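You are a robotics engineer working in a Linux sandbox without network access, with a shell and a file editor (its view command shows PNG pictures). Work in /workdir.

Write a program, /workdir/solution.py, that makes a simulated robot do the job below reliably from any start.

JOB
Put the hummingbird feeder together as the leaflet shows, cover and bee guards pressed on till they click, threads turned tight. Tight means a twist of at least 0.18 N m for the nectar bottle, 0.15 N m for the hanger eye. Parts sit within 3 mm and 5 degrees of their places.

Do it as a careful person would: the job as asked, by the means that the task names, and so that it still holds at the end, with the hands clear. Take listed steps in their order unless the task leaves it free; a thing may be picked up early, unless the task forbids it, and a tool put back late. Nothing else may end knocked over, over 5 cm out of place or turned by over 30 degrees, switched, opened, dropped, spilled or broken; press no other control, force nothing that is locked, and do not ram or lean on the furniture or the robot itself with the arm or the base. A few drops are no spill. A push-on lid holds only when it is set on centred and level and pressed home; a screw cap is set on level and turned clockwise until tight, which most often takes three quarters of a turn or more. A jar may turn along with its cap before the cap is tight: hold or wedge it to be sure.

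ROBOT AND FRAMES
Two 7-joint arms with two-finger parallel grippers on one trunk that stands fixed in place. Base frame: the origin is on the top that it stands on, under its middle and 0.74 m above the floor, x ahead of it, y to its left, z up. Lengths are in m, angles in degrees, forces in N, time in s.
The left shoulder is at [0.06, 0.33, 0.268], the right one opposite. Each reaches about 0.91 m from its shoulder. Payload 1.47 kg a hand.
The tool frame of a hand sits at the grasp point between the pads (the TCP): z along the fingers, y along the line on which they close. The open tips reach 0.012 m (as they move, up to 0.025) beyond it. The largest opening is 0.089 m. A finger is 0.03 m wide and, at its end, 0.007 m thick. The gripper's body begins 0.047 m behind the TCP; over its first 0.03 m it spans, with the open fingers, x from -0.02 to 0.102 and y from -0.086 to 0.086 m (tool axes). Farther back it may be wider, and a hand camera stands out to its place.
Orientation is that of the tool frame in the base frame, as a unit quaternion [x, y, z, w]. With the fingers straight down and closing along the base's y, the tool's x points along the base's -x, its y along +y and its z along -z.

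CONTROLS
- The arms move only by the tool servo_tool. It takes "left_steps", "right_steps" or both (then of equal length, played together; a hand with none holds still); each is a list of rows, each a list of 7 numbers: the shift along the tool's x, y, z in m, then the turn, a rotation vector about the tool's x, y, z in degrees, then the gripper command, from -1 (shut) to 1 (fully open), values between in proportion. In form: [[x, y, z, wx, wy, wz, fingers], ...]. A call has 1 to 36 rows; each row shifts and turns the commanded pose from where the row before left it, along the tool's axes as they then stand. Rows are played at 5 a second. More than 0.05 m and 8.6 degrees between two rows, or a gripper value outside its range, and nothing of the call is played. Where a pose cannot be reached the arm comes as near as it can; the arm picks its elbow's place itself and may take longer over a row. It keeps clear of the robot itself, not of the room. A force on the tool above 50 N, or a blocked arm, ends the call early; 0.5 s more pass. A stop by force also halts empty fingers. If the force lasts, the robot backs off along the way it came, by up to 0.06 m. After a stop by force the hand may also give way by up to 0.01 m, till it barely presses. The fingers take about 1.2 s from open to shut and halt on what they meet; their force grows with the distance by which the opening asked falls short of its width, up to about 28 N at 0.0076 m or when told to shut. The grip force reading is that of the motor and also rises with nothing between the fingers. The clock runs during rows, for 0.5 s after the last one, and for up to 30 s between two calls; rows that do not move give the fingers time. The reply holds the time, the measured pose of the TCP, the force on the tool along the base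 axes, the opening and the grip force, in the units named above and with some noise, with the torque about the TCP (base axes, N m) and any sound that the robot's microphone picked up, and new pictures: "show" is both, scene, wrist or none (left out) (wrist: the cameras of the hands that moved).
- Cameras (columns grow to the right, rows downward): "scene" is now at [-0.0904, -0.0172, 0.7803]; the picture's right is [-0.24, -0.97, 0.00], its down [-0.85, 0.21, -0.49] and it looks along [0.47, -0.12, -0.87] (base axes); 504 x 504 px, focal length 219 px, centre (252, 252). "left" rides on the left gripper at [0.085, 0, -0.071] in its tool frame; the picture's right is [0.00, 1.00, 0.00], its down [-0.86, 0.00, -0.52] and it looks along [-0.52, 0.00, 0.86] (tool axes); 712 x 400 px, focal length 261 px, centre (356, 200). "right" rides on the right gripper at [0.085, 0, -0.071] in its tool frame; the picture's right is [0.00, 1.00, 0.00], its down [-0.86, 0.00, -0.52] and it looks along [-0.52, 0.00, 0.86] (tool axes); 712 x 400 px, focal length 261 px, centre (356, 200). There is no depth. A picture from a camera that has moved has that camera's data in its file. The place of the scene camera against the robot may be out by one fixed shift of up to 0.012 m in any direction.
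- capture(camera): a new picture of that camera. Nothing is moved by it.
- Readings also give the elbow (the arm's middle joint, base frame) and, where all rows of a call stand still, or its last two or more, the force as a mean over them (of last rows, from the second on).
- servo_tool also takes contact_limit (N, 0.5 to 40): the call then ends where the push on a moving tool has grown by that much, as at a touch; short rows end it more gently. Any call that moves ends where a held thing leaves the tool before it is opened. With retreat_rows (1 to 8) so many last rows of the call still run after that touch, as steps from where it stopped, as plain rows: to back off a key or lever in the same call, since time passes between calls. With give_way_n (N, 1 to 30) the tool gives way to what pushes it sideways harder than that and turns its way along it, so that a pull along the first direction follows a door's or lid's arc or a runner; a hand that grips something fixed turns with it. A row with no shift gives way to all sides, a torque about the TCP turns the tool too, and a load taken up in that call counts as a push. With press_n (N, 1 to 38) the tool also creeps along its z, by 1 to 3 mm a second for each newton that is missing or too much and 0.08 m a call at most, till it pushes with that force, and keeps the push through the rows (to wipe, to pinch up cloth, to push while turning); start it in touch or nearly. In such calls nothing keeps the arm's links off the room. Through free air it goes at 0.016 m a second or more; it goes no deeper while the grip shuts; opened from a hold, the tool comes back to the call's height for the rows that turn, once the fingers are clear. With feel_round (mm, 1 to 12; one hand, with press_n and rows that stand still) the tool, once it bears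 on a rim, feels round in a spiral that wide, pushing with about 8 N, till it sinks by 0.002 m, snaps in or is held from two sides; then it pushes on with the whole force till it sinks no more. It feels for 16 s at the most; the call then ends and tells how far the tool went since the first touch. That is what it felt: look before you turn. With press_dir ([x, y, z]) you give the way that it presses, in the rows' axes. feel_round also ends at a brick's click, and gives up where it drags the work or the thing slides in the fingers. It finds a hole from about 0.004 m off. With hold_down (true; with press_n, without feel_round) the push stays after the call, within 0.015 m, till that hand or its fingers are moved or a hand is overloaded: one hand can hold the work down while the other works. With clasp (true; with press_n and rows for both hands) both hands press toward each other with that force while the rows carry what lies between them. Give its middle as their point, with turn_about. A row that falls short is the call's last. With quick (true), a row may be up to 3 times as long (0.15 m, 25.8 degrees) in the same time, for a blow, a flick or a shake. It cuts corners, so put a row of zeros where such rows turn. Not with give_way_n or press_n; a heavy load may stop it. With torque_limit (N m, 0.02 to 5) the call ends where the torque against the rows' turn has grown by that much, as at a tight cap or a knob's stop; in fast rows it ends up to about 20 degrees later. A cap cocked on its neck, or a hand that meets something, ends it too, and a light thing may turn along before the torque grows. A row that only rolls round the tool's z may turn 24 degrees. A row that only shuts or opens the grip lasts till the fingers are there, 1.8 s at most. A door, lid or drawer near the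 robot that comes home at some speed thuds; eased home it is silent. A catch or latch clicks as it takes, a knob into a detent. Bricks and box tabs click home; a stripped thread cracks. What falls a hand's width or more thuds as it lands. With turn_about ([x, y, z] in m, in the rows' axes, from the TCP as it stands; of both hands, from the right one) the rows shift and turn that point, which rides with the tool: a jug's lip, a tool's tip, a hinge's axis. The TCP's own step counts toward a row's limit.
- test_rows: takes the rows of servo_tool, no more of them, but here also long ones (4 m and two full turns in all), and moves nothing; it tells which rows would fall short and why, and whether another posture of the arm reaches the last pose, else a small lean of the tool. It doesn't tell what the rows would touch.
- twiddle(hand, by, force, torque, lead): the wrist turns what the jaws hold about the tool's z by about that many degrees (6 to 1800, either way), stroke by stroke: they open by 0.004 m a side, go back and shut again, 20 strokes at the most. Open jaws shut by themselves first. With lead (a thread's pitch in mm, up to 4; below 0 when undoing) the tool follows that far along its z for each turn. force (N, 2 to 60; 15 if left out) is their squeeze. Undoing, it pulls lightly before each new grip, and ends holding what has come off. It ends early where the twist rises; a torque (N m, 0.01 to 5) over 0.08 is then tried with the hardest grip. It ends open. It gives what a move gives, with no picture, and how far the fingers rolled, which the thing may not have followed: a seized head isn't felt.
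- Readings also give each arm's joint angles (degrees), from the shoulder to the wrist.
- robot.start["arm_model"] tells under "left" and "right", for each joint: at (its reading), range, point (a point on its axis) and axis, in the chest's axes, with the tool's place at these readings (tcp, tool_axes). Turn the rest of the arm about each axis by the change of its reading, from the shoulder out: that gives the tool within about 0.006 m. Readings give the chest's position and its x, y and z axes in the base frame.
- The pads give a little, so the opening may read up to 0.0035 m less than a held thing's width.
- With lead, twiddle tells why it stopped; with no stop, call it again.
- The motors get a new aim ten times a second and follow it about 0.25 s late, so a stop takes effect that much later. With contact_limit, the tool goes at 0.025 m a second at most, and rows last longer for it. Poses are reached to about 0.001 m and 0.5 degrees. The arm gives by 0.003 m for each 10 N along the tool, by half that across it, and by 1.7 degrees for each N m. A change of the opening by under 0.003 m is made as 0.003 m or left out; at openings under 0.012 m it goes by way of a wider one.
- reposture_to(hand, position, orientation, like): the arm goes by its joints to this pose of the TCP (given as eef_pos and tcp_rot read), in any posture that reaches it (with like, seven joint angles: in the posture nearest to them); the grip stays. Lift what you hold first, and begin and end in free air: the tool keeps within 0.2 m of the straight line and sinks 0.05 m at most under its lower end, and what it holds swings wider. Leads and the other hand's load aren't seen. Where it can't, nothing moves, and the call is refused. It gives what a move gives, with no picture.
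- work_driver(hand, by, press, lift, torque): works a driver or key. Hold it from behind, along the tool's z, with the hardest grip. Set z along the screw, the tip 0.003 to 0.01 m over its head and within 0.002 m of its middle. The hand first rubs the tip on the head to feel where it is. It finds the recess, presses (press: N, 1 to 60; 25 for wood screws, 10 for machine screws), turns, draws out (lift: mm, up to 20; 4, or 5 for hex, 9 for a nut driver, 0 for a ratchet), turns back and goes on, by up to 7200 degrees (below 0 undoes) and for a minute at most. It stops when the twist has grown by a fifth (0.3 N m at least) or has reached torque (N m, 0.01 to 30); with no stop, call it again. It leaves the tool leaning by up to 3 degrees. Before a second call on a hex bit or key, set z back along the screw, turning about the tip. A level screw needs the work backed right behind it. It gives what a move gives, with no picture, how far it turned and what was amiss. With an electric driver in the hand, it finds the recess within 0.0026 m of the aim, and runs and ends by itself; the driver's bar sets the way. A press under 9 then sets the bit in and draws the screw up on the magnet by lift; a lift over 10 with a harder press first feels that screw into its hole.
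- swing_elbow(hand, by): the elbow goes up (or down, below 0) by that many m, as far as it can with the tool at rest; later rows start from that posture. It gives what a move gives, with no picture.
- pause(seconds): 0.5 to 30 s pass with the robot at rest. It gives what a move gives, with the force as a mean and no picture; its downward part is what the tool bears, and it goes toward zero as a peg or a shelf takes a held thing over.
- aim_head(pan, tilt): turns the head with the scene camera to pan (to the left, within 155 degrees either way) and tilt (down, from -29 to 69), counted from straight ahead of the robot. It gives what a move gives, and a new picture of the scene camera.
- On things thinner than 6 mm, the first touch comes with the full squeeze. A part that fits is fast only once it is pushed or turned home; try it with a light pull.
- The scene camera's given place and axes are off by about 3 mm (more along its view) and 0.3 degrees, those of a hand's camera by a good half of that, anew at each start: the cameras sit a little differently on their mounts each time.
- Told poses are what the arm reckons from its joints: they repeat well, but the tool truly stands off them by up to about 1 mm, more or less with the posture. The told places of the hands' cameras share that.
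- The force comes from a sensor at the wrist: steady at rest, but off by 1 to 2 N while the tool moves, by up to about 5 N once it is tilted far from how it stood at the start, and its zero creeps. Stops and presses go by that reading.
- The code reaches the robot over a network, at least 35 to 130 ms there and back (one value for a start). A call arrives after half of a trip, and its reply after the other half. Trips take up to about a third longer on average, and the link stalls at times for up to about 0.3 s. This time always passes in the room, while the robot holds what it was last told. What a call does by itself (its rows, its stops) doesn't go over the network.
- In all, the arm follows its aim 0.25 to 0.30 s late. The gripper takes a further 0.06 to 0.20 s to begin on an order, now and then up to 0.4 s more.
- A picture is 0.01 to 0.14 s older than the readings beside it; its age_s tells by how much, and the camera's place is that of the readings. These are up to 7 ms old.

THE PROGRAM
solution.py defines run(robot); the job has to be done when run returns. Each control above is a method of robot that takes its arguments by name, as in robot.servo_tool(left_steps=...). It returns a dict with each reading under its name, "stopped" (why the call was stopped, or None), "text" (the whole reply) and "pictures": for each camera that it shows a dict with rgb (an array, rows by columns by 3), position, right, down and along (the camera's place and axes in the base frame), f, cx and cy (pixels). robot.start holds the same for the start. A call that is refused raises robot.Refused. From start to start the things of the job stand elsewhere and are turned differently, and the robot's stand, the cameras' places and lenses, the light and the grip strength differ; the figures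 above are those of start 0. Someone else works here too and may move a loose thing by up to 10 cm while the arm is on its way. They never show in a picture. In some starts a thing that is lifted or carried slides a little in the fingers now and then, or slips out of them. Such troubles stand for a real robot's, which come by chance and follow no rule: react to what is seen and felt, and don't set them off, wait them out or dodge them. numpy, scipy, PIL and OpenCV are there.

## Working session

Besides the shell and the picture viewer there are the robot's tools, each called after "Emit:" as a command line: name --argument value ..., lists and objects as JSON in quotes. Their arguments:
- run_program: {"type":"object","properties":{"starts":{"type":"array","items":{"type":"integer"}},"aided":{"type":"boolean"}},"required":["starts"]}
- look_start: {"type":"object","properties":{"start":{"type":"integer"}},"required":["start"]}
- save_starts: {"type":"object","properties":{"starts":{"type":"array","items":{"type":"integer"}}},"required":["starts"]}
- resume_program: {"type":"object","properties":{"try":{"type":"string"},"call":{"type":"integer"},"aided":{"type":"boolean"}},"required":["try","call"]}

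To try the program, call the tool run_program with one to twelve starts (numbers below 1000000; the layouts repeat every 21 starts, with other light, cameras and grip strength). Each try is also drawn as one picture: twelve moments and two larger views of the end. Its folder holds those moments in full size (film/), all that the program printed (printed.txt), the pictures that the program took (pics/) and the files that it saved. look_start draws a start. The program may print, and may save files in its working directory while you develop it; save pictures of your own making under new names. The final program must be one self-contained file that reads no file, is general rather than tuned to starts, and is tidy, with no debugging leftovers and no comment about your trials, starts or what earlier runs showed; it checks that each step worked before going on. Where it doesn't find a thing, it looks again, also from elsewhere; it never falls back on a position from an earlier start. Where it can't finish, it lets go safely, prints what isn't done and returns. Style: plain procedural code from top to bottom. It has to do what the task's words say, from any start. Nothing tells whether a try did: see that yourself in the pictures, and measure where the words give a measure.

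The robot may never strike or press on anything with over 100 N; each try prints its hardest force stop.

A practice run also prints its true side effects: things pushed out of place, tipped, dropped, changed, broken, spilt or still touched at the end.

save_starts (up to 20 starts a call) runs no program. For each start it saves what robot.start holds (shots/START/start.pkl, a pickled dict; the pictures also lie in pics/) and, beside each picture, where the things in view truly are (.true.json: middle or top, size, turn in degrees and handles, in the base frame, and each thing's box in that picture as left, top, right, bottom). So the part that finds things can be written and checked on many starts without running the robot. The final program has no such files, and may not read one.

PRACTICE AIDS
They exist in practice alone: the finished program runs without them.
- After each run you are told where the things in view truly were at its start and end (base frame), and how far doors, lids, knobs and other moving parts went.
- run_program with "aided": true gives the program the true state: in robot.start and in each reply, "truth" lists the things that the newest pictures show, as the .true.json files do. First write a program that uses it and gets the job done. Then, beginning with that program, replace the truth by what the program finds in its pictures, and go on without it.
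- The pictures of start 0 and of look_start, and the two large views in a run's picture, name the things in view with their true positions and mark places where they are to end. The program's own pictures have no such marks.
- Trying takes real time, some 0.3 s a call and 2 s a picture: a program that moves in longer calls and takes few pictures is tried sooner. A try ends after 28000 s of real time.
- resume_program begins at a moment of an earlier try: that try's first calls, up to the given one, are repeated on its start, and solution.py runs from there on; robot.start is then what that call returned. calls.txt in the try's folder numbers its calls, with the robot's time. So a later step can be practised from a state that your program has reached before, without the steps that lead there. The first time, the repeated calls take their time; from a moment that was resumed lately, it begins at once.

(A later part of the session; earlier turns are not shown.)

Emit:
run_program --starts '[165,166,167,168,169,170,171,172,173,174,175,176]' --aided true

```text
start 165: the program ran to its end; ended at 849 s after 577 calls; force stops 0; side effects: none; picture: runs/043_start165/film.png
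truly, at the start (base frame, m): feeder basin middle [0.392, -0.111, 0.017], turned -134.0 degrees; perch ring middle [0.504, -0.274, 0.006], turned -146.0 degrees; feeder flower middle [0.619, -0.408, 0.004], turned -133.0 degrees; feeder flower middle [0.663, -0.316, 0.004], turned 23.0 degrees; feeder flower middle [0.633, -0.159, 0.004], turned 64.0 degrees; feeder flower middle [0.524, -0.061, 0.004], turned -42.0 degrees; feeder flower middle [0.684, -0.242, 0.004], turned 18.0 degrees; ant moat middle [0.774, -0.264, 0.007], turned 32.0 degrees; feeder cover middle [0.283, 0.027, 0.018], turned 38.0 degrees; bee guard middle [0.338, 0.179, 0.007], turned -70.0 degrees; bee guard middle [0.444, 0.038, 0.007], turned 4.0 degrees; bee guard middle [0.482, -0.011, 0.007], turned 164.0 degrees; nectar bottle middle [0.183, 0.28, 0.026], turned 65.0 degrees; hanger eye middle [0.375, 0.227, 0.011], turned 167.0 degrees; leaflet middle [0.321, -0.519, 0.133], turned 150.0 degrees
truly, at the end (base frame, m): feeder basin middle [0.385, -0.113, 0.017], turned -172.0 degrees; perch ring middle [0.385, -0.113, 0.014], turned -56.0 degrees; feeder flower middle [0.373, -0.068, 0.042], turned -165.0 degrees; feeder flower middle [0.339, -0.111, 0.042], turned -20.0 degrees; feeder flower middle [0.369, -0.156, 0.042], turned 51.0 degrees; feeder flower middle [0.424, -0.088, 0.042], turned -166.0 degrees; feeder flower middle [0.421, -0.142, 0.042], turned -22.0 degrees; ant moat middle [0.385, -0.114, 0.18], turned -90.0 degrees; feeder cover middle [0.385, -0.113, 0.041], turned 16.0 degrees; bee guard middle [0.373, -0.069, 0.053], turned -169.0 degrees; bee guard middle [0.424, -0.088, 0.053], turned -22.0 degrees; bee guard middle [0.339, -0.111, 0.053], turned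 138.0 degrees; bee guard middle [0.421, -0.142, 0.053], turned -68.0 degrees; bee guard middle [0.369, -0.156, 0.053], turned 63.0 degrees; nectar bottle middle [0.385, -0.113, 0.113], turned 106.0 degrees; hanger eye middle [0.385, -0.113, 0.204], turned 164.0 degrees
The feeder is assembled.
t 849.2 calls 577 pics 65 cpu 42

start 166: the program ran to its end; ended at 727 s after 608 calls; force stops 0; side effects: none; picture: runs/043_start166/film.png
truly, at the start (base frame, m): feeder basin middle [0.381, -0.106, 0.017], turned 132.0 degrees; perch ring middle [0.493, -0.278, 0.006], turned -133.0 degrees; feeder flower middle [0.742, -0.266, 0.004], turned -148.0 degrees; feeder flower middle [0.571, -0.122, 0.004], turned 108.0 degrees; feeder flower middle [0.533, -0.052, 0.004], turned 4.0 degrees; feeder flower middle [0.722, -0.346, 0.004], turned 62.0 degrees; feeder flower middle [0.645, -0.204, 0.004], turned 9.0 degrees; ant moat middle [0.594, -0.389, 0.007], turned 125.0 degrees; feeder cover middle [0.261, 0.032, 0.018], turned 53.0 degrees; bee guard middle [0.405, 0.145, 0.007], turned -86.0 degrees; bee guard middle [0.384, 0.193, 0.007], turned -53.0 degrees; bee guard middle [0.463, -0.016, 0.007], turned 46.0 degrees; bee guard middle [0.432, 0.06, 0.007], turned 33.0 degrees; nectar bottle middle [0.23, 0.269, 0.026], turned 106.0 degrees; hanger eye middle [0.107, 0.14, 0.011], turned 68.0 degrees; leaflet middle [0.401, -0.498, 0.133], turned 133.0 degrees
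truly, at the end (base frame, m): feeder basin middle [0.379, -0.107, 0.017], turned 132.0 degrees; perch ring middle [0.379, -0.107, 0.014], turned -163.0 degrees; feeder flower middle [0.434, -0.163, 0.017], turned -147.0 degrees; feeder flower middle [0.425, -0.107, 0.042], turned 17.0 degrees; feeder flower middle [0.393, -0.151, 0.042], turned 161.0 degrees; feeder flower middle [0.341, -0.133, 0.042], turned 89.0 degrees; ant moat middle [0.594, -0.389, 0.007], turned 125.0 degrees; feeder cover middle [0.379, -0.107, 0.041], turned 53.0 degrees; bee guard middle [0.153, -0.019, 0.007], turned 134.0 degrees; bee guard middle [0.384, 0.193, 0.007], turned -53.0 degrees; bee guard middle [0.463, -0.016, 0.007], turned 46.0 degrees; nectar bottle middle [0.199, -0.175, 0.076], turned 26.0 degrees; hanger eye middle [0.107, 0.14, 0.011], turned 68.0 degrees; leaflet middle [0.401, -0.498, 0.133], turned 133.0 degrees
Setback: the flower slipped.
Setback: the flower is nowhere to be seen.
Setback: the flower is nowhere to be seen.
Setback: the flower is nowhere to be seen.
Setback: the flower is nowhere to be seen.
Setback: the flower is nowhere to be seen.
Not done: flower, guard, guard, guard, guard, guard, bottle, moat, eye
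t 726.7 calls 608 pics 196 cpu 56

start 167: the program ran to its end; ended at 915 s after 608 calls; force stops 0; side effects: none; picture: runs/043_start167/film.png
truly, at the start (base frame, m): feeder basin middle [0.322, -0.166, 0.017], turned -48.0 degrees; perch ring middle [0.466, -0.308, 0.006], turned 148.0 degrees; feeder flower middle [0.67, -0.275, 0.004], turned 170.0 degrees; feeder flower middle [0.598, -0.396, 0.004], turned 79.0 degrees; feeder flower middle [0.735, -0.353, 0.004], turned -130.0 degrees; feeder flower middle [0.618, -0.124, 0.004], turned 94.0 degrees; feeder flower middle [0.47, -0.05, 0.004], turned 57.0 degrees; ant moat middle [0.556, -0.492, 0.007], turned 179.0 degrees; feeder cover middle [0.122, -0.128, 0.018], turned 41.0 degrees; bee guard middle [0.335, 0.013, 0.007], turned -71.0 degrees; bee guard middle [0.474, -0.11, 0.007], turned -115.0 degrees; bee guard middle [0.095, 0.223, 0.007], turned 95.0 degrees; bee guard middle [0.433, -0.085, 0.007], turned 37.0 degrees; bee guard middle [-0.048, 0.138, 0.007], turned -149.0 degrees; nectar bottle middle [0.243, -0.003, 0.026], turned -44.0 degrees; hanger eye middle [0.149, 0.096, 0.011], turned 91.0 degrees
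truly, at the end (base frame, m): feeder basin middle [0.319, -0.161, 0.017], turned -72.0 degrees; perch ring middle [0.318, -0.16, 0.014], turned 77.0 degrees; feeder flower middle [0.349, -0.195, 0.042], turned 113.0 degrees; feeder flower middle [0.295, -0.2, 0.042], turned 41.0 degrees; feeder flower middle [0.274, -0.15, 0.042], turned -103.0 degrees; feeder flower middle [0.361, -0.143, 0.042], turned 40.0 degrees; feeder flower middle [0.315, -0.115, 0.042], turned 112.0 degrees; ant moat middle [0.319, -0.162, 0.18], turned 158.0 degrees; feeder cover middle [0.319, -0.161, 0.041], turned 6.0 degrees; bee guard middle [0.361, -0.143, 0.053], turned -71.0 degrees; bee guard middle [0.314, -0.115, 0.053], turned -150.0 degrees; bee guard middle [0.295, -0.201, 0.053], turned -122.0 degrees; bee guard middle [0.349, -0.195, 0.053], turned -24.0 degrees; bee guard middle [0.274, -0.151, 0.053], turned -54.0 degrees; nectar bottle middle [0.319, -0.161, 0.113], turned 96.0 degrees; hanger eye middle [0.319, -0.161, 0.204], turned 62.0 degrees
Setback: no free way for the left arm.
The feeder is assembled.
t 915.2 calls 608 pics 66 cpu 58

start 168: the program ran to its end; ended at 1042 s after 683 calls; force stops 0; side effects: none; picture: runs/043_start168/film.png
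truly, at the start (base frame, m): feeder basin middle [0.509, -0.17, 0.017], turned 33.0 degrees; perch ring middle [0.288, -0.11, 0.006], turned -87.0 degrees; feeder flower middle [0.156, -0.229, 0.004], turned 169.0 degrees; feeder flower middle [0.36, -0.286, 0.004], turned 151.0 degrees; feeder flower middle [0.265, -0.281, 0.004], turned 80.0 degrees; feeder flower middle [0.552, -0.028, 0.004], turned 5.0 degrees; ant moat middle [0.039, -0.171, 0.007], turned -146.0 degrees; feeder cover middle [0.768, -0.245, 0.018], turned 148.0 degrees; bee guard middle [0.422, -0.308, 0.007], turned 10.0 degrees; bee guard middle [0.505, -0.011, 0.007], turned 177.0 degrees; bee guard middle [0.927, -0.304, 0.007], turned -139.0 degrees; bee guard middle [0.647, -0.177, 0.007], turned 167.0 degrees; bee guard middle [0.522, -0.333, 0.007], turned -23.0 degrees; nectar bottle middle [0.655, 0.048, 0.026], turned -119.0 degrees; hanger eye middle [0.781, -0.028, 0.011], turned -66.0 degrees; leaflet middle [0.28, 0.132, 0.133], turned 5.0 degrees
truly, at the end (base frame, m): feeder basin middle [0.517, -0.173, 0.017], turned 24.0 degrees; perch ring middle [0.516, -0.174, 0.014], turned -126.0 degrees; feeder flower middle [0.471, -0.173, 0.042], turned -18.0 degrees; feeder flower middle [0.554, -0.201, 0.042], turned -19.0 degrees; feeder flower middle [0.502, -0.217, 0.042], turned 126.0 degrees; feeder flower middle [0.503, -0.13, 0.042], turned -18.0 degrees; feeder flower middle [0.554, -0.147, 0.042], turned -90.0 degrees; ant moat middle [0.517, -0.174, 0.18], turned -89.0 degrees; feeder cover middle [0.517, -0.173, 0.041], turned -126.0 degrees; bee guard middle [0.554, -0.2, 0.053], turned 9.0 degrees; bee guard middle [0.502, -0.13, 0.053], turned 81.0 degrees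; bee guard middle [0.503, -0.217, 0.053], turned -55.0 degrees; bee guard middle [0.471, -0.174, 0.053], turned 167.0 degrees; bee guard middle [0.554, -0.146, 0.053], turned 38.0 degrees; nectar bottle middle [0.517, -0.173, 0.113], turned 95.0 degrees; hanger eye middle [0.517, -0.173, 0.204], turned -77.0 degrees
Setback: the eye slid in the fingers.
The feeder is assembled.
t 1041.6 calls 683 pics 74 cpu 59

start 169: the program ran to its end; ended at 832 s after 564 calls; force stops 0; side effects: none; picture: runs/043_start169/film.png
truly, at the start (base frame, m): feeder basin middle [0.313, -0.165, 0.017], turned 45.0 degrees; perch ring middle [0.445, -0.325, 0.006], turned 15.0 degrees; feeder flower middle [0.59, -0.229, 0.004], turned 142.0 degrees; feeder flower middle [0.516, -0.16, 0.004], turned -122.0 degrees; feeder flower middle [0.491, -0.536, 0.004], turned -96.0 degrees; feeder flower middle [0.421, 0.015, 0.004], turned 114.0 degrees; feeder flower middle [0.213, -0.238, 0.004], turned -117.0 degrees; ant moat middle [0.615, -0.551, 0.007], turned -27.0 degrees; feeder cover middle [0.085, -0.146, 0.018], turned -46.0 degrees; bee guard middle [0.277, 0.167, 0.007], turned 31.0 degrees; bee guard middle [0.251, 0.097, 0.007], turned -14.0 degrees; bee guard middle [0.321, 0.139, 0.007], turned 89.0 degrees; bee guard middle [0.374, 0.034, 0.007], turned 8.0 degrees; nectar bottle middle [0.081, 0.167, 0.026], turned 99.0 degrees; hanger eye middle [0.292, 0.021, 0.011], turned -141.0 degrees; leaflet middle [0.247, -0.546, 0.133], turned 130.0 degrees
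truly, at the end (base frame, m): feeder basin middle [0.311, -0.165, 0.017], turned 39.0 degrees; perch ring middle [0.311, -0.164, 0.014], turned 24.0 degrees; feeder flower middle [0.346, -0.135, 0.042], turned 132.0 degrees; feeder flower middle [0.265, -0.17, 0.042], turned -157.0 degrees; feeder flower middle [0.302, -0.21, 0.042], turned 59.0 degrees; feeder flower middle [0.293, -0.123, 0.042], turned 132.0 degrees; ant moat middle [0.311, -0.164, 0.18], turned 90.0 degrees; feeder cover middle [0.311, -0.165, 0.041], turned -48.0 degrees; bee guard middle [0.265, -0.17, 0.053], turned -34.0 degrees; bee guard middle [0.345, -0.134, 0.053], turned -116.0 degrees; bee guard middle [0.302, -0.21, 0.053], turned 58.0 degrees; bee guard middle [0.292, -0.123, 0.053], turned -22.0 degrees; nectar bottle middle [0.311, -0.165, 0.113], turned -29.0 degrees; hanger eye middle [0.311, -0.165, 0.204], turned -64.0 degrees
The feeder is assembled.
t 832.2 calls 564 pics 63 cpu 41

start 170: the program ran to its end; ended at 814 s after 443 calls; force stops 0; side effects: none; picture: runs/043_start170/film.png
truly, at the start (base frame, m): feeder basin middle [0.349, 0.042, 0.017], turned -158.0 degrees; perch ring middle [0.642, 0.122, 0.006], turned 170.0 degrees; feeder flower middle [0.739, 0.353, 0.004], turned -77.0 degrees; feeder flower middle [0.801, 0.056, 0.004], turned 178.0 degrees; feeder flower middle [0.647, 0.286, 0.004], turned 136.0 degrees; feeder flower middle [0.505, 0.213, 0.004], turned -12.0 degrees; feeder flower middle [0.322, 0.251, 0.004], turned 14.0 degrees; ant moat middle [0.876, 0.193, 0.007], turned -107.0 degrees; feeder cover middle [0.131, 0.168, 0.018], turned -95.0 degrees; bee guard middle [0.51, 0.278, 0.007], turned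 -34.0 degrees; bee guard middle [0.385, 0.238, 0.007], turned -28.0 degrees; bee guard middle [0.376, 0.157, 0.007], turned 72.0 degrees; nectar bottle middle [0.24, 0.249, 0.026], turned 93.0 degrees; hanger eye middle [0.194, 0.383, 0.011], turned -95.0 degrees; leaflet middle [0.698, -0.158, 0.133], turned -175.0 degrees
truly, at the end (base frame, m): feeder basin middle [0.348, 0.042, 0.017], turned -157.0 degrees; perch ring middle [0.348, 0.043, 0.014], turned -161.0 degrees; feeder flower middle [0.36, 0.087, 0.042], turned 164.0 degrees; feeder flower middle [0.312, 0.015, 0.042], turned -124.0 degrees; feeder flower middle [0.393, 0.044, 0.042], turned 92.0 degrees; feeder flower middle [0.363, -0.001, 0.042], turned -52.0 degrees; feeder flower middle [0.31, 0.069, 0.042], turned -52.0 degrees; ant moat middle [0.876, 0.193, 0.007], turned -107.0 degrees; feeder cover middle [0.348, 0.042, 0.041], turned -88.0 degrees; bee guard middle [0.161, 0.005, 0.007], turned -95.0 degrees; bee guard middle [0.03, -0.073, 0.008], turned 22.0 degrees; bee guard middle [0.363, -0.001, 0.053], turned -33.0 degrees; bee guard middle [0.361, 0.086, 0.053], turned -74.0 degrees; bee guard middle [0.311, 0.014, 0.053], turned 50.0 degrees; nectar bottle middle [0.351, -0.149, 0.076], turned 66.0 degrees; hanger eye middle [0.194, 0.383, 0.011], turned -95.0 degrees
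Setback: the cover slipped.
Setback: the guard slipped.
Setback: the guard lies otherwise than it seemed.
Setback: the guard is out of reach.
Setback: the right arm did not get through.
Setback: the guard slipped.
Setback: the guard is out of reach.
Setback: the guard is out of reach.
Setback: the guard is out of reach.
Setback: the guard is out of reach.
Setback: the guard is out of reach.
Setback: the guard is out of reach.
Setback: the guard is out of reach.
Setback: the guard is out of reach.
Setback: the guard is out of reach.
Setback: the guard is out of reach.
Not done: guard, guard, bottle, moat, eye
t 813.5 calls 443 pics 69 cpu 234

start 171: the program ran to its end; ended at 1067 s after 702 calls; force stops 0; side effects: none; picture: runs/043_start171/film.png
truly, at the start (base frame, m): feeder basin middle [0.213, -0.46, 0.017], turned -147.0 degrees; perch ring middle [0.291, -0.127, 0.006], turned -160.0 degrees; feeder flower middle [-0.017, -0.201, 0.004], turned -123.0 degrees; feeder flower middle [0.055, -0.206, 0.004], turned 166.0 degrees; feeder flower middle [0.174, -0.238, 0.004], turned -11.0 degrees; feeder flower middle [0.129, -0.052, 0.004], turned -179.0 degrees; feeder flower middle [0.306, -0.346, 0.004], turned -160.0 degrees; ant moat middle [0.092, 0.057, 0.007], turned 51.0 degrees; feeder cover middle [0.474, -0.274, 0.018], turned -165.0 degrees; bee guard middle [0.604, -0.327, 0.007], turned -18.0 degrees; bee guard middle [0.621, -0.384, 0.007], turned -19.0 degrees; bee guard middle [0.513, -0.481, 0.007], turned 41.0 degrees; bee guard middle [0.346, -0.51, 0.007], turned -71.0 degrees; bee guard middle [0.407, -0.504, 0.007], turned -138.0 degrees; nectar bottle middle [0.697, -0.621, 0.026], turned -161.0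 degrees; hanger eye middle [0.492, -0.742, 0.011], turned -78.0 degrees
truly, at the end (base frame, m): feeder basin middle [0.5, -0.602, 0.017], turned 149.0 degrees; perch ring middle [0.501, -0.601, 0.014], turned 16.0 degrees; feeder flower middle [0.454, -0.601, 0.042], turned -19.0 degrees; feeder flower middle [0.538, -0.576, 0.042], turned -20.0 degrees; feeder flower middle [0.488, -0.558, 0.042], turned -20.0 degrees; feeder flower middle [0.537, -0.63, 0.042], turned 124.0 degrees; ant moat middle [0.5, -0.603, 0.18], turned -108.0 degrees; feeder cover middle [0.5, -0.602, 0.041], turned 160.0 degrees; bee guard middle [0.536, -0.63, 0.053], turned -55.0 degrees; bee guard middle [0.454, -0.601, 0.053], turned -33.0 degrees; bee guard middle [0.538, -0.576, 0.053], turned -8.0 degrees; bee guard middle [0.487, -0.558, 0.053], turned -72.0 degrees; nectar bottle middle [0.5, -0.602, 0.113], turned -54.0 degrees; hanger eye middle [0.5, -0.602, 0.204], turned -107.0 degrees; leaflet middle [0.497, 0.057, 0.133], turned -39.0 degrees
Setback: the flower needs another grip.
Setback: the bottle slid in the fingers.
Setback: the bottle slid in the fingers.
The feeder is assembled.
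t 1066.7 calls 702 pics 82 cpu 65

start 172: the program ran to its end; ended at 917 s after 606 calls; force stops 0; side effects: none; picture: runs/043_start172/film.png
truly, at the start (base frame, m): feeder basin middle [0.32, -0.088, 0.017], turned 134.0 degrees; perch ring middle [0.427, -0.294, 0.006], turned -148.0 degrees; feeder flower middle [0.664, -0.265, 0.004], turned 24.0 degrees; feeder flower middle [0.567, -0.056, 0.004], turned -57.0 degrees; feeder flower middle [0.458, -0.108, 0.004], turned -86.0 degrees; feeder flower middle [0.726, -0.419, 0.004], turned 29.0 degrees; feeder flower middle [0.229, -0.022, 0.004], turned -10.0 degrees; ant moat middle [0.615, -0.177, 0.007], turned -89.0 degrees; feeder cover middle [0.138, -0.184, 0.018], turned 173.0 degrees; bee guard middle [0.533, -0.016, 0.007], turned 169.0 degrees; bee guard middle [0.225, 0.262, 0.007], turned 118.0 degrees; nectar bottle middle [-0.055, 0.245, 0.026], turned -154.0 degrees; hanger eye middle [0.263, 0.095, 0.011], turned -145.0 degrees
truly, at the end (base frame, m): feeder basin middle [0.316, -0.085, 0.017], turned 123.0 degrees; perch ring middle [0.317, -0.086, 0.014], turned -78.0 degrees; feeder flower middle [0.321, -0.04, 0.042], turned 30.0 degrees; feeder flower middle [0.285, -0.12, 0.042], turned -114.0 degrees; feeder flower middle [0.339, -0.125, 0.042], turned -114.0 degrees; feeder flower middle [0.361, -0.075, 0.042], turned 103.0 degrees; feeder flower middle [0.274, -0.067, 0.042], turned -42.0 degrees; ant moat middle [0.316, -0.085, 0.18], turned -98.0 degrees; feeder cover middle [0.316, -0.085, 0.041], turned -149.0 degrees; bee guard middle [0.274, -0.067, 0.053], turned 133.0 degrees; bee guard middle [0.286, -0.12, 0.053], turned 24.0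 degrees; bee guard middle [0.32, -0.039, 0.053], turned 32.0 degrees; bee guard middle [0.361, -0.075, 0.053], turned -79.0 degrees; nectar bottle middle [0.316, -0.085, 0.113], turned -147.0 degrees; hanger eye middle [0.316, -0.085, 0.204], turned -70.0 degrees
Setback: no free way for the right arm.
The feeder is assembled.
t 917.0 calls 606 pics 66 cpu 62

start 173: the program ran to its end; ended at 899 s after 607 calls; force stops 0; side effects: none; picture: runs/043_start173/film.png
truly, at the start (base frame, m): feeder basin middle [0.56, -0.054, 0.017], turned -71.0 degrees; perch ring middle [0.508, -0.335, 0.006], turned 142.0 degrees; feeder flower middle [0.802, -0.264, 0.004], turned -55.0 degrees; feeder flower middle [0.787, -0.344, 0.004], turned -92.0 degrees; feeder flower middle [0.688, -0.388, 0.004], turned 16.0 degrees; feeder flower middle [0.584, -0.215, 0.004], turned 49.0 degrees; feeder flower middle [0.681, -0.203, 0.004], turned 102.0 degrees; ant moat middle [0.783, -0.488, 0.007], turned 17.0 degrees; feeder cover middle [0.3, 0.027, 0.018], turned 140.0 degrees; bee guard middle [0.467, 0.084, 0.007], turned -89.0 degrees; bee guard middle [0.403, 0.063, 0.007], turned 138.0 degrees; nectar bottle middle [0.373, -0.139, 0.026], turned 49.0 degrees; hanger eye middle [0.232, -0.153, 0.011], turned 93.0 degrees; leaflet middle [0.295, -0.525, 0.133], turned 148.0 degrees
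truly, at the end (base frame, m): feeder basin middle [0.568, -0.049, 0.017], turned -133.0 degrees; perch ring middle [0.567, -0.049, 0.014], turned 88.0 degrees; feeder flower middle [0.604, -0.078, 0.042], turned -92.0 degrees; feeder flower middle [0.522, -0.047, 0.042], turned 123.0 degrees; feeder flower middle [0.606, -0.024, 0.042], turned -21.0 degrees; feeder flower middle [0.556, -0.005, 0.042], turned -20.0 degrees; feeder flower middle [0.552, -0.092, 0.042], turned 51.0 degrees; ant moat middle [0.568, -0.05, 0.18], turned -6.0 degrees; feeder cover middle [0.568, -0.049, 0.041], turned 88.0 degrees; bee guard middle [0.555, -0.005, 0.053], turned -175.0 degrees; bee guard middle [0.606, -0.024, 0.053], turned -65.0 degrees; bee guard middle [0.604, -0.078, 0.053], turned 53.0 degrees; bee guard middle [0.522, -0.048, 0.053], turned -59.0 degrees; bee guard middle [0.552, -0.093, 0.053], turned 174.0 degrees; nectar bottle middle [0.568, -0.049, 0.113], turned -15.0 degrees; hanger eye middle [0.568, -0.049, 0.204], turned 59.0 degrees
The feeder is assembled.
t 899.3 calls 607 pics 69 cpu 43

start 174: the program ran to its end; ended at 958 s after 619 calls; force stops 0; side effects: none; picture: runs/043_start174/film.png
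truly, at the start (base frame, m): feeder basin middle [0.331, -0.176, 0.017], turned 123.0 degrees; perch ring middle [0.495, -0.322, 0.006], turned 135.0 degrees; feeder flower middle [0.499, -0.103, 0.004], turned 65.0 degrees; feeder flower middle [0.799, -0.394, 0.004], turned -22.0 degrees; feeder flower middle [0.599, -0.138, 0.004], turned -160.0 degrees; feeder flower middle [0.665, -0.206, 0.004], turned 40.0 degrees; feeder flower middle [0.696, -0.358, 0.004], turned -112.0 degrees; ant moat middle [0.617, -0.454, 0.007], turned 171.0 degrees; feeder cover middle [0.27, 0.062, 0.018], turned -44.0 degrees; bee guard middle [0.483, 0.017, 0.007], turned 80.0 degrees; bee guard middle [0.376, 0.017, 0.007], turned 50.0 degrees; nectar bottle middle [0.162, -0.121, 0.026], turned -130.0 degrees; hanger eye middle [0.094, 0.137, 0.011], turned -139.0 degrees; leaflet middle [0.352, -0.517, 0.133], turned 134.0 degrees
truly, at the end (base frame, m): feeder basin middle [0.329, -0.176, 0.017], turned 115.0 degrees; perch ring middle [0.329, -0.176, 0.014], turned 94.0 degrees; feeder flower middle [0.368, -0.2, 0.042], turned 58.0 degrees; feeder flower middle [0.283, -0.179, 0.042], turned 59.0 degrees; feeder flower middle [0.311, -0.133, 0.042], turned -157.0 degrees; feeder flower middle [0.364, -0.146, 0.042], turned -86.0 degrees; feeder flower middle [0.317, -0.22, 0.042], turned -158.0 degrees; ant moat middle [0.329, -0.175, 0.18], turned -123.0 degrees; feeder cover middle [0.329, -0.176, 0.041], turned -50.0 degrees; bee guard middle [0.318, -0.22, 0.053], turned -51.0 degrees; bee guard middle [0.368, -0.2, 0.053], turned 159.0 degrees; bee guard middle [0.364, -0.146, 0.053], turned 84.0 degrees; bee guard middle [0.283, -0.179, 0.053], turned 55.0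 degrees; bee guard middle [0.311, -0.133, 0.053], turned -23.0 degrees; nectar bottle middle [0.329, -0.176, 0.113], turned 38.0 degrees; hanger eye middle [0.329, -0.176, 0.204], turned -116.0 degrees
The feeder is assembled.
t 958.0 calls 619 pics 69 cpu 62

start 175: the program ran to its end; ended at 973 s after 634 calls; force stops 0; side effects: none; picture: runs/043_start175/film.png
truly, at the start (base frame, m): feeder basin middle [0.33, -0.115, 0.017], turned 42.0 degrees; perch ring middle [0.477, -0.354, 0.006], turned -40.0 degrees; feeder flower middle [0.632, -0.22, 0.004], turned 71.0 degrees; feeder flower middle [0.692, -0.259, 0.004], turned -85.0 degrees; feeder flower middle [0.393, 0.004, 0.004], turned -80.0 degrees; feeder flower middle [0.353, 0.106, 0.004], turned 179.0 degrees; feeder flower middle [0.521, -0.138, 0.004], turned -47.0 degrees; ant moat middle [0.594, -0.454, 0.007], turned 104.0 degrees; feeder cover middle [0.118, -0.174, 0.018], turned 143.0 degrees; bee guard middle [0.406, -0.212, 0.007], turned 99.0 degrees; nectar bottle middle [0.282, 0.01, 0.026], turned 50.0 degrees; hanger eye middle [0.22, 0.1, 0.011], turned -13.0 degrees; leaflet middle [0.315, -0.556, 0.133], turned 139.0 degrees
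truly, at the end (base frame, m): feeder basin middle [0.325, -0.115, 0.017], turned 32.0 degrees; perch ring middle [0.325, -0.114, 0.014], turned 116.0 degrees; feeder flower middle [0.371, -0.122, 0.042], turned 81.0 degrees; feeder flower middle [0.347, -0.074, 0.042], turned -64.0 degrees; feeder flower middle [0.332, -0.16, 0.042], turned 8.0 degrees; feeder flower middle [0.293, -0.082, 0.042], turned -136.0 degrees; feeder flower middle [0.284, -0.135, 0.042], turned -63.0 degrees; ant moat middle [0.326, -0.115, 0.18], turned -168.0 degrees; feeder cover middle [0.325, -0.115, 0.041], turned -171.0 degrees; bee guard middle [0.371, -0.122, 0.053], turned 118.0 degrees; bee guard middle [0.332, -0.16, 0.053], turned -25.0 degrees; bee guard middle [0.293, -0.082, 0.053], turned 90.0 degrees; bee guard middle [0.346, -0.074, 0.053], turned -106.0 degrees; nectar bottle middle [0.325, -0.115, 0.113], turned 159.0 degrees; hanger eye middle [0.325, -0.115, 0.204], turned 74.0 degrees
Setback: the cover slipped.
The feeder is assembled.
t 973.1 calls 634 pics 67 cpu 61

start 176: the program ran to its end; ended at 1089 s after 746 calls; force stops 0; side effects: none; picture: runs/043_start176/film.png
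truly, at the start (base frame, m): feeder basin middle [0.44, 0.153, 0.017], turned -171.0 degrees; perch ring middle [0.654, 0.11, 0.006], turned -105.0 degrees; feeder flower middle [0.626, 0.341, 0.004], turned -38.0 degrees; feeder flower middle [0.814, 0.214, 0.004], turned -112.0 degrees; feeder flower middle [0.535, 0.265, 0.004], turned 117.0 degrees; feeder flower middle [0.738, 0.3, 0.004], turned -36.0 degrees; feeder flower middle [0.34, 0.357, 0.004], turned 114.0 degrees; ant moat middle [0.864, 0.29, 0.007], turned 93.0 degrees; feeder cover middle [0.232, 0.192, 0.018], turned -3.0 degrees; bee guard middle [0.412, 0.261, 0.007], turned 141.0 degrees; bee guard middle [0.335, 0.304, 0.007], turned -169.0 degrees; nectar bottle middle [0.168, 0.009, 0.026], turned 6.0 degrees; hanger eye middle [0.294, -0.033, 0.011], turned -126.0 degrees; leaflet middle [0.579, -0.209, 0.133], turned 166.0 degrees
truly, at the end (base frame, m): feeder basin middle [0.446, 0.147, 0.017], turned 153.0 degrees; perch ring middle [0.446, 0.147, 0.014], turned -101.0 degrees; feeder flower middle [0.452, 0.102, 0.042], turned -65.0 degrees; feeder flower middle [0.491, 0.139, 0.042], turned 7.0 degrees; feeder flower middle [0.468, 0.187, 0.042], turned 79.0 degrees; feeder flower middle [0.415, 0.181, 0.042], turned -64.0 degrees; feeder flower middle [0.404, 0.128, 0.042], turned 79.0 degrees; ant moat middle [0.446, 0.148, 0.18], turned 119.0 degrees; feeder cover middle [0.446, 0.147, 0.041], turned -28.0 degrees; bee guard middle [0.452, 0.102, 0.053], turned 119.0 degrees; bee guard middle [0.405, 0.128, 0.053], turned 50.0 degrees; bee guard middle [0.468, 0.188, 0.053], turned 174.0 degrees; bee guard middle [0.414, 0.181, 0.053], turned 109.0 degrees; bee guard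 middle [0.491, 0.139, 0.053], turned 72.0 degrees; nectar bottle middle [0.446, 0.147, 0.113], turned 3.0 degrees; hanger eye middle [0.446, 0.147, 0.204], turned -107.0 degrees
Setback: the guard is nowhere to be seen.
The feeder is assembled.
t 1088.8 calls 746 pics 103 cpu 64
```

```bash
cd /workdir; grep -n -B8 -A12 'flower slipped' runs/043_start166/log.txt | cut -c1-170; echo; grep -n -B6 -A90 -m1 'guard slipped' runs/043_start170/log.txt | grep -v -E 'hover err|believed|dots fit|feeder outline|> recover|TEXT heard: snap|follow'| cut -c1-170 | head -75
```

```text
81- 234.4 c156 p29 > pick_up flower [0.74,-0.26] right lean 0 cost 0.312 [7.,46.4,-0.9,71.9,0.8,61.7,24.]
82- 236.6 c157 p29 > follow right 1 [7.,46.4,-0.9,71.9,0.8,61.7,24.]
83- 242.4 c163 p30 examine flower (([742.2,-265.] 0.756 0.912) ([742.2,-265.] 0.758 0.912))
84- 248.4 c166 p30 gripped flower w 27.6 tcp [742.1,-265.1,26.8] F 28.7
85- 250.8 c168 p30 > put_on flower right
86- 250.8 c168 p30 > follow right 1 [28.4,-12.,1.2,146.5,0.1,45.5,-60.]
87- 254.8 c172 p30 STOP reposture_to stopped (right hand): the held thing left the tool; the commanded pose is now the measured one
88- 254.8 c172 p30 WIDTH reposture_to 27.6 0
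89: 257.1 c173 p30 SETBACK the flower slipped
90- 257.1 c173 p30 > recover
91- 260.1 c176 p30 NEW flower [435.,-162.,17.] tilt 50
92- 260.1 c176 p31 > mount flower ========= 
93- 260.1 c176 p31 > pick_up flower [0.72,-0.35] right lean 0 cost 0.269 [-2.,40.9,1.7,81.3,-1.3,57.8,18.]
94- 261.4 c177 p31 > follow right 1 [-2.,40.9,1.7,81.3,-1.3,57.8,18.]
95- 267.3 c181 p32 examine flower (([722.2,-344.9] 0.767 0.899) ([722.2,-344.9] 0.768 0.899))
96- 272.8 c184 p32 gripped flower w 27.6 tcp [722.,-345.4,26.3] F 27.5
97- 275.1 c186 p32 > put_on flower right
98- 275.1 c186 p32 > follow right 1 [27.3,-11.9,2.2,146.2,0.4,45.9,-60.]
99- 281.0 c192 p33    true-believed load (tool axes) [-1.51,0.29,1.31] tilt 0
100- 281.0 c192 p33 feeder outline [378.3,-105.6] 0.955
101- 281.0 c192 p33 dots fit [0.03,0.25,-0.07] [0.35,0.45,0.46,0.28,0.23]

182- 507.2 c338 p49 > pick_up guard [0.18,0.03] left lean 0 cost 0.0956 [65.4,-16.9,-1.6,159.1,-0.7,37.9,-61.5]
184- 512.0 c342 p50 examine guard (([181.8,27.2] 0.85 0.968) ([181.8,27.2] 0.85 0.968))
185- 518.4 c345 p50 gripped guard w 15.7 tcp [182.3,27.3,28.] F 28.2
186- 519.4 c347 p50 STOP servo_tool stopped in row 3 (left hand): the held thing left the tool; the commanded pose is now the measured one
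187- 519.4 c347 p50 WIDTH servo_tool 15.7 0
188: 521.5 c348 p50 SETBACK the guard slipped
190- 524.5 c351 p50 NEW guard [161.,5.,7.] tilt 180
191- 524.5 c351 p51 > mount guard ========= 
192- 524.5 c351 p51 > pick_up guard [0.16,0.01] left lean 0 cost 0.124 [69.3,-16.4,2.,158.6,0.9,37.8,-19.5]
194- 529.1 c355 p52 examine guard (([160.9,4.3] 0.902 0.894) ([160.9,4.3] 0.902 0.895))
195- 529.1 c355 p52 SETBACK the guard lies otherwise than it seemed
197- 531.3 c358 p53 > mount guard ========= 
198- 531.3 c358 p53 > shift guard inf
199- 531.3 c358 p53 > look_closer guard [0.16,0.]
200- 531.3 c358 p53 > clear_round guard
201- 531.3 c358 p53 SETBACK the guard is out of reach
203- 550.8 c361 p54 > mount guard ========= 
204- 550.8 c361 p54 > shift bottle None
205- 550.8 c361 p54 > pick_up bottle [0.24,0.32] left lean 45 cost 0.785 [53.,2.3,7.2,138.7,-19.,81.4,163.5]
207- 560.6 c366 p55 examine bottle (([235.8,323.3] 0.94 0.979) ([235.8,323.3] 0.94 0.979))
208- 567.5 c369 p55 gripped bottle w 51.9 tcp [240.9,233.8,39.] F 27.2
209- 569.7 c371 p55 > set_down (left right) True
211- 587.0 c382 p56 > shift guard inf
212- 587.0 c382 p56 > pick_up guard [-0.,0.22] right lean 0 cost 2.07 [100.5,25.5,-1.1,106.1,0.7,48.5,99.]
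215- 618.7 c392 p56 NEW bottle [351.,-149.,76.] tilt 0
216- 618.7 c392 p57 examine guard (([-4.9,219.4] 0.933 0.991) ([-4.9,219.4] 0.933 0.991))
217- 618.7 c393 p57 TEXT right hand out of reach, approached as far as the arm can: row 1 (row 1: the arm would meet the robot's body; short by 0.023 m and 0.0 degrees)
218- 620.4 c393 p57 SETBACK the right arm did not get through
220- 624.1 c397 p58 > mount guard ========= 
221- 624.1 c397 p58 > shift guard 2.1
222- 624.1 c397 p58 > pick_up guard [-0.,0.22] left lean -33 cost 1.27 [124.2,-22.1,-0.9,162.2,-1.8,72.9,-1.5]
225- 639.1 c404 p59 examine guard (([-5.3,219.5] 1 0.962))
226- 645.0 c407 p59 gripped guard w 15.9 tcp [-6.8,217.8,32.2] F 28.1
227- 647.2 c409 p59 > set_down (left right) True
230- 652.5 c412 p59 STOP reposture_to stopped (left hand): the held thing left the tool; the commanded pose is now the measured one
231- 652.5 c412 p59 WIDTH reposture_to 15.9 0
232- 652.5 c412 p59 TEXT heard: thud
233- 655.0 c413 p59 SETBACK the guard slipped
235- 657.9 c416 p59 NEW guard [30.,-73.,8.] tilt 90
236- 657.9 c416 p60 > mount guard ========= 
237- 657.9 c416 p60 > shift guard inf
238- 657.9 c416 p60 > look_closer guard [0.16,0.]
239- 657.9 c416 p60 > clear_round guard
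240- 657.9 c416 p60 SETBACK the guard is out of reach
242- 676.3 c419 p61 > mount guard ========= 
243- 676.3 c419 p61 > shift guard inf
244- 676.3 c419 p61 > look_closer guard [0.16,0.]
245- 676.3 c419 p61 > clear_round guard
246- 676.3 c419 p61 SETBACK the guard is out of reach
248- 694.3 c422 p62 > mount guard ========= 
249- 694.3 c422 p62 > shift guard inf
250- 694.3 c422 p62 > look_closer guard [0.16,0.]
251- 694.3 c422 p62 > clear_round guard
252- 694.3 c422 p62 SETBACK the guard is out of reach
254- 712.6 c425 p63 > mount guard ========= 
255- 712.6 c425 p63 > shift guard inf
256- 712.6 c425 p63 > look_closer guard [0.16,0.]
257- 712.6 c425 p63 > clear_round guard
258- 712.6 c425 p63 SETBACK the guard is out of reach
260- 727.3 c428 p64 > mount guard ========= 
261- 727.3 c428 p64 > shift guard inf
262- 727.3 c428 p64 > look_closer guard [0.16,0.]
263- 727.3 c428 p64 > clear_round guard
264- 727.3 c428 p64 SETBACK the guard is out of reach
266- 742.0 c431 p65 > mount guard ========= 
267- 742.0 c431 p65 > shift guard inf
268- 742.0 c431 p65 > look_closer guard [0.16,0.]
269- 742.0 c431 p65 > clear_round guard
270- 742.0 c431 p65 SETBACK the guard is out of reach
272- 758.8 c434 p66 > mount guard ========= 
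273- 758.8 c434 p66 > shift guard inf
274- 758.8 c434 p66 > look_closer guard [0.16,0.]
275- 758.8 c434 p66 > clear_round guard
276- 758.8 c434 p66 SETBACK the guard is out of reach
278- 777.1 c437 p67 > mount guard ========= 
```

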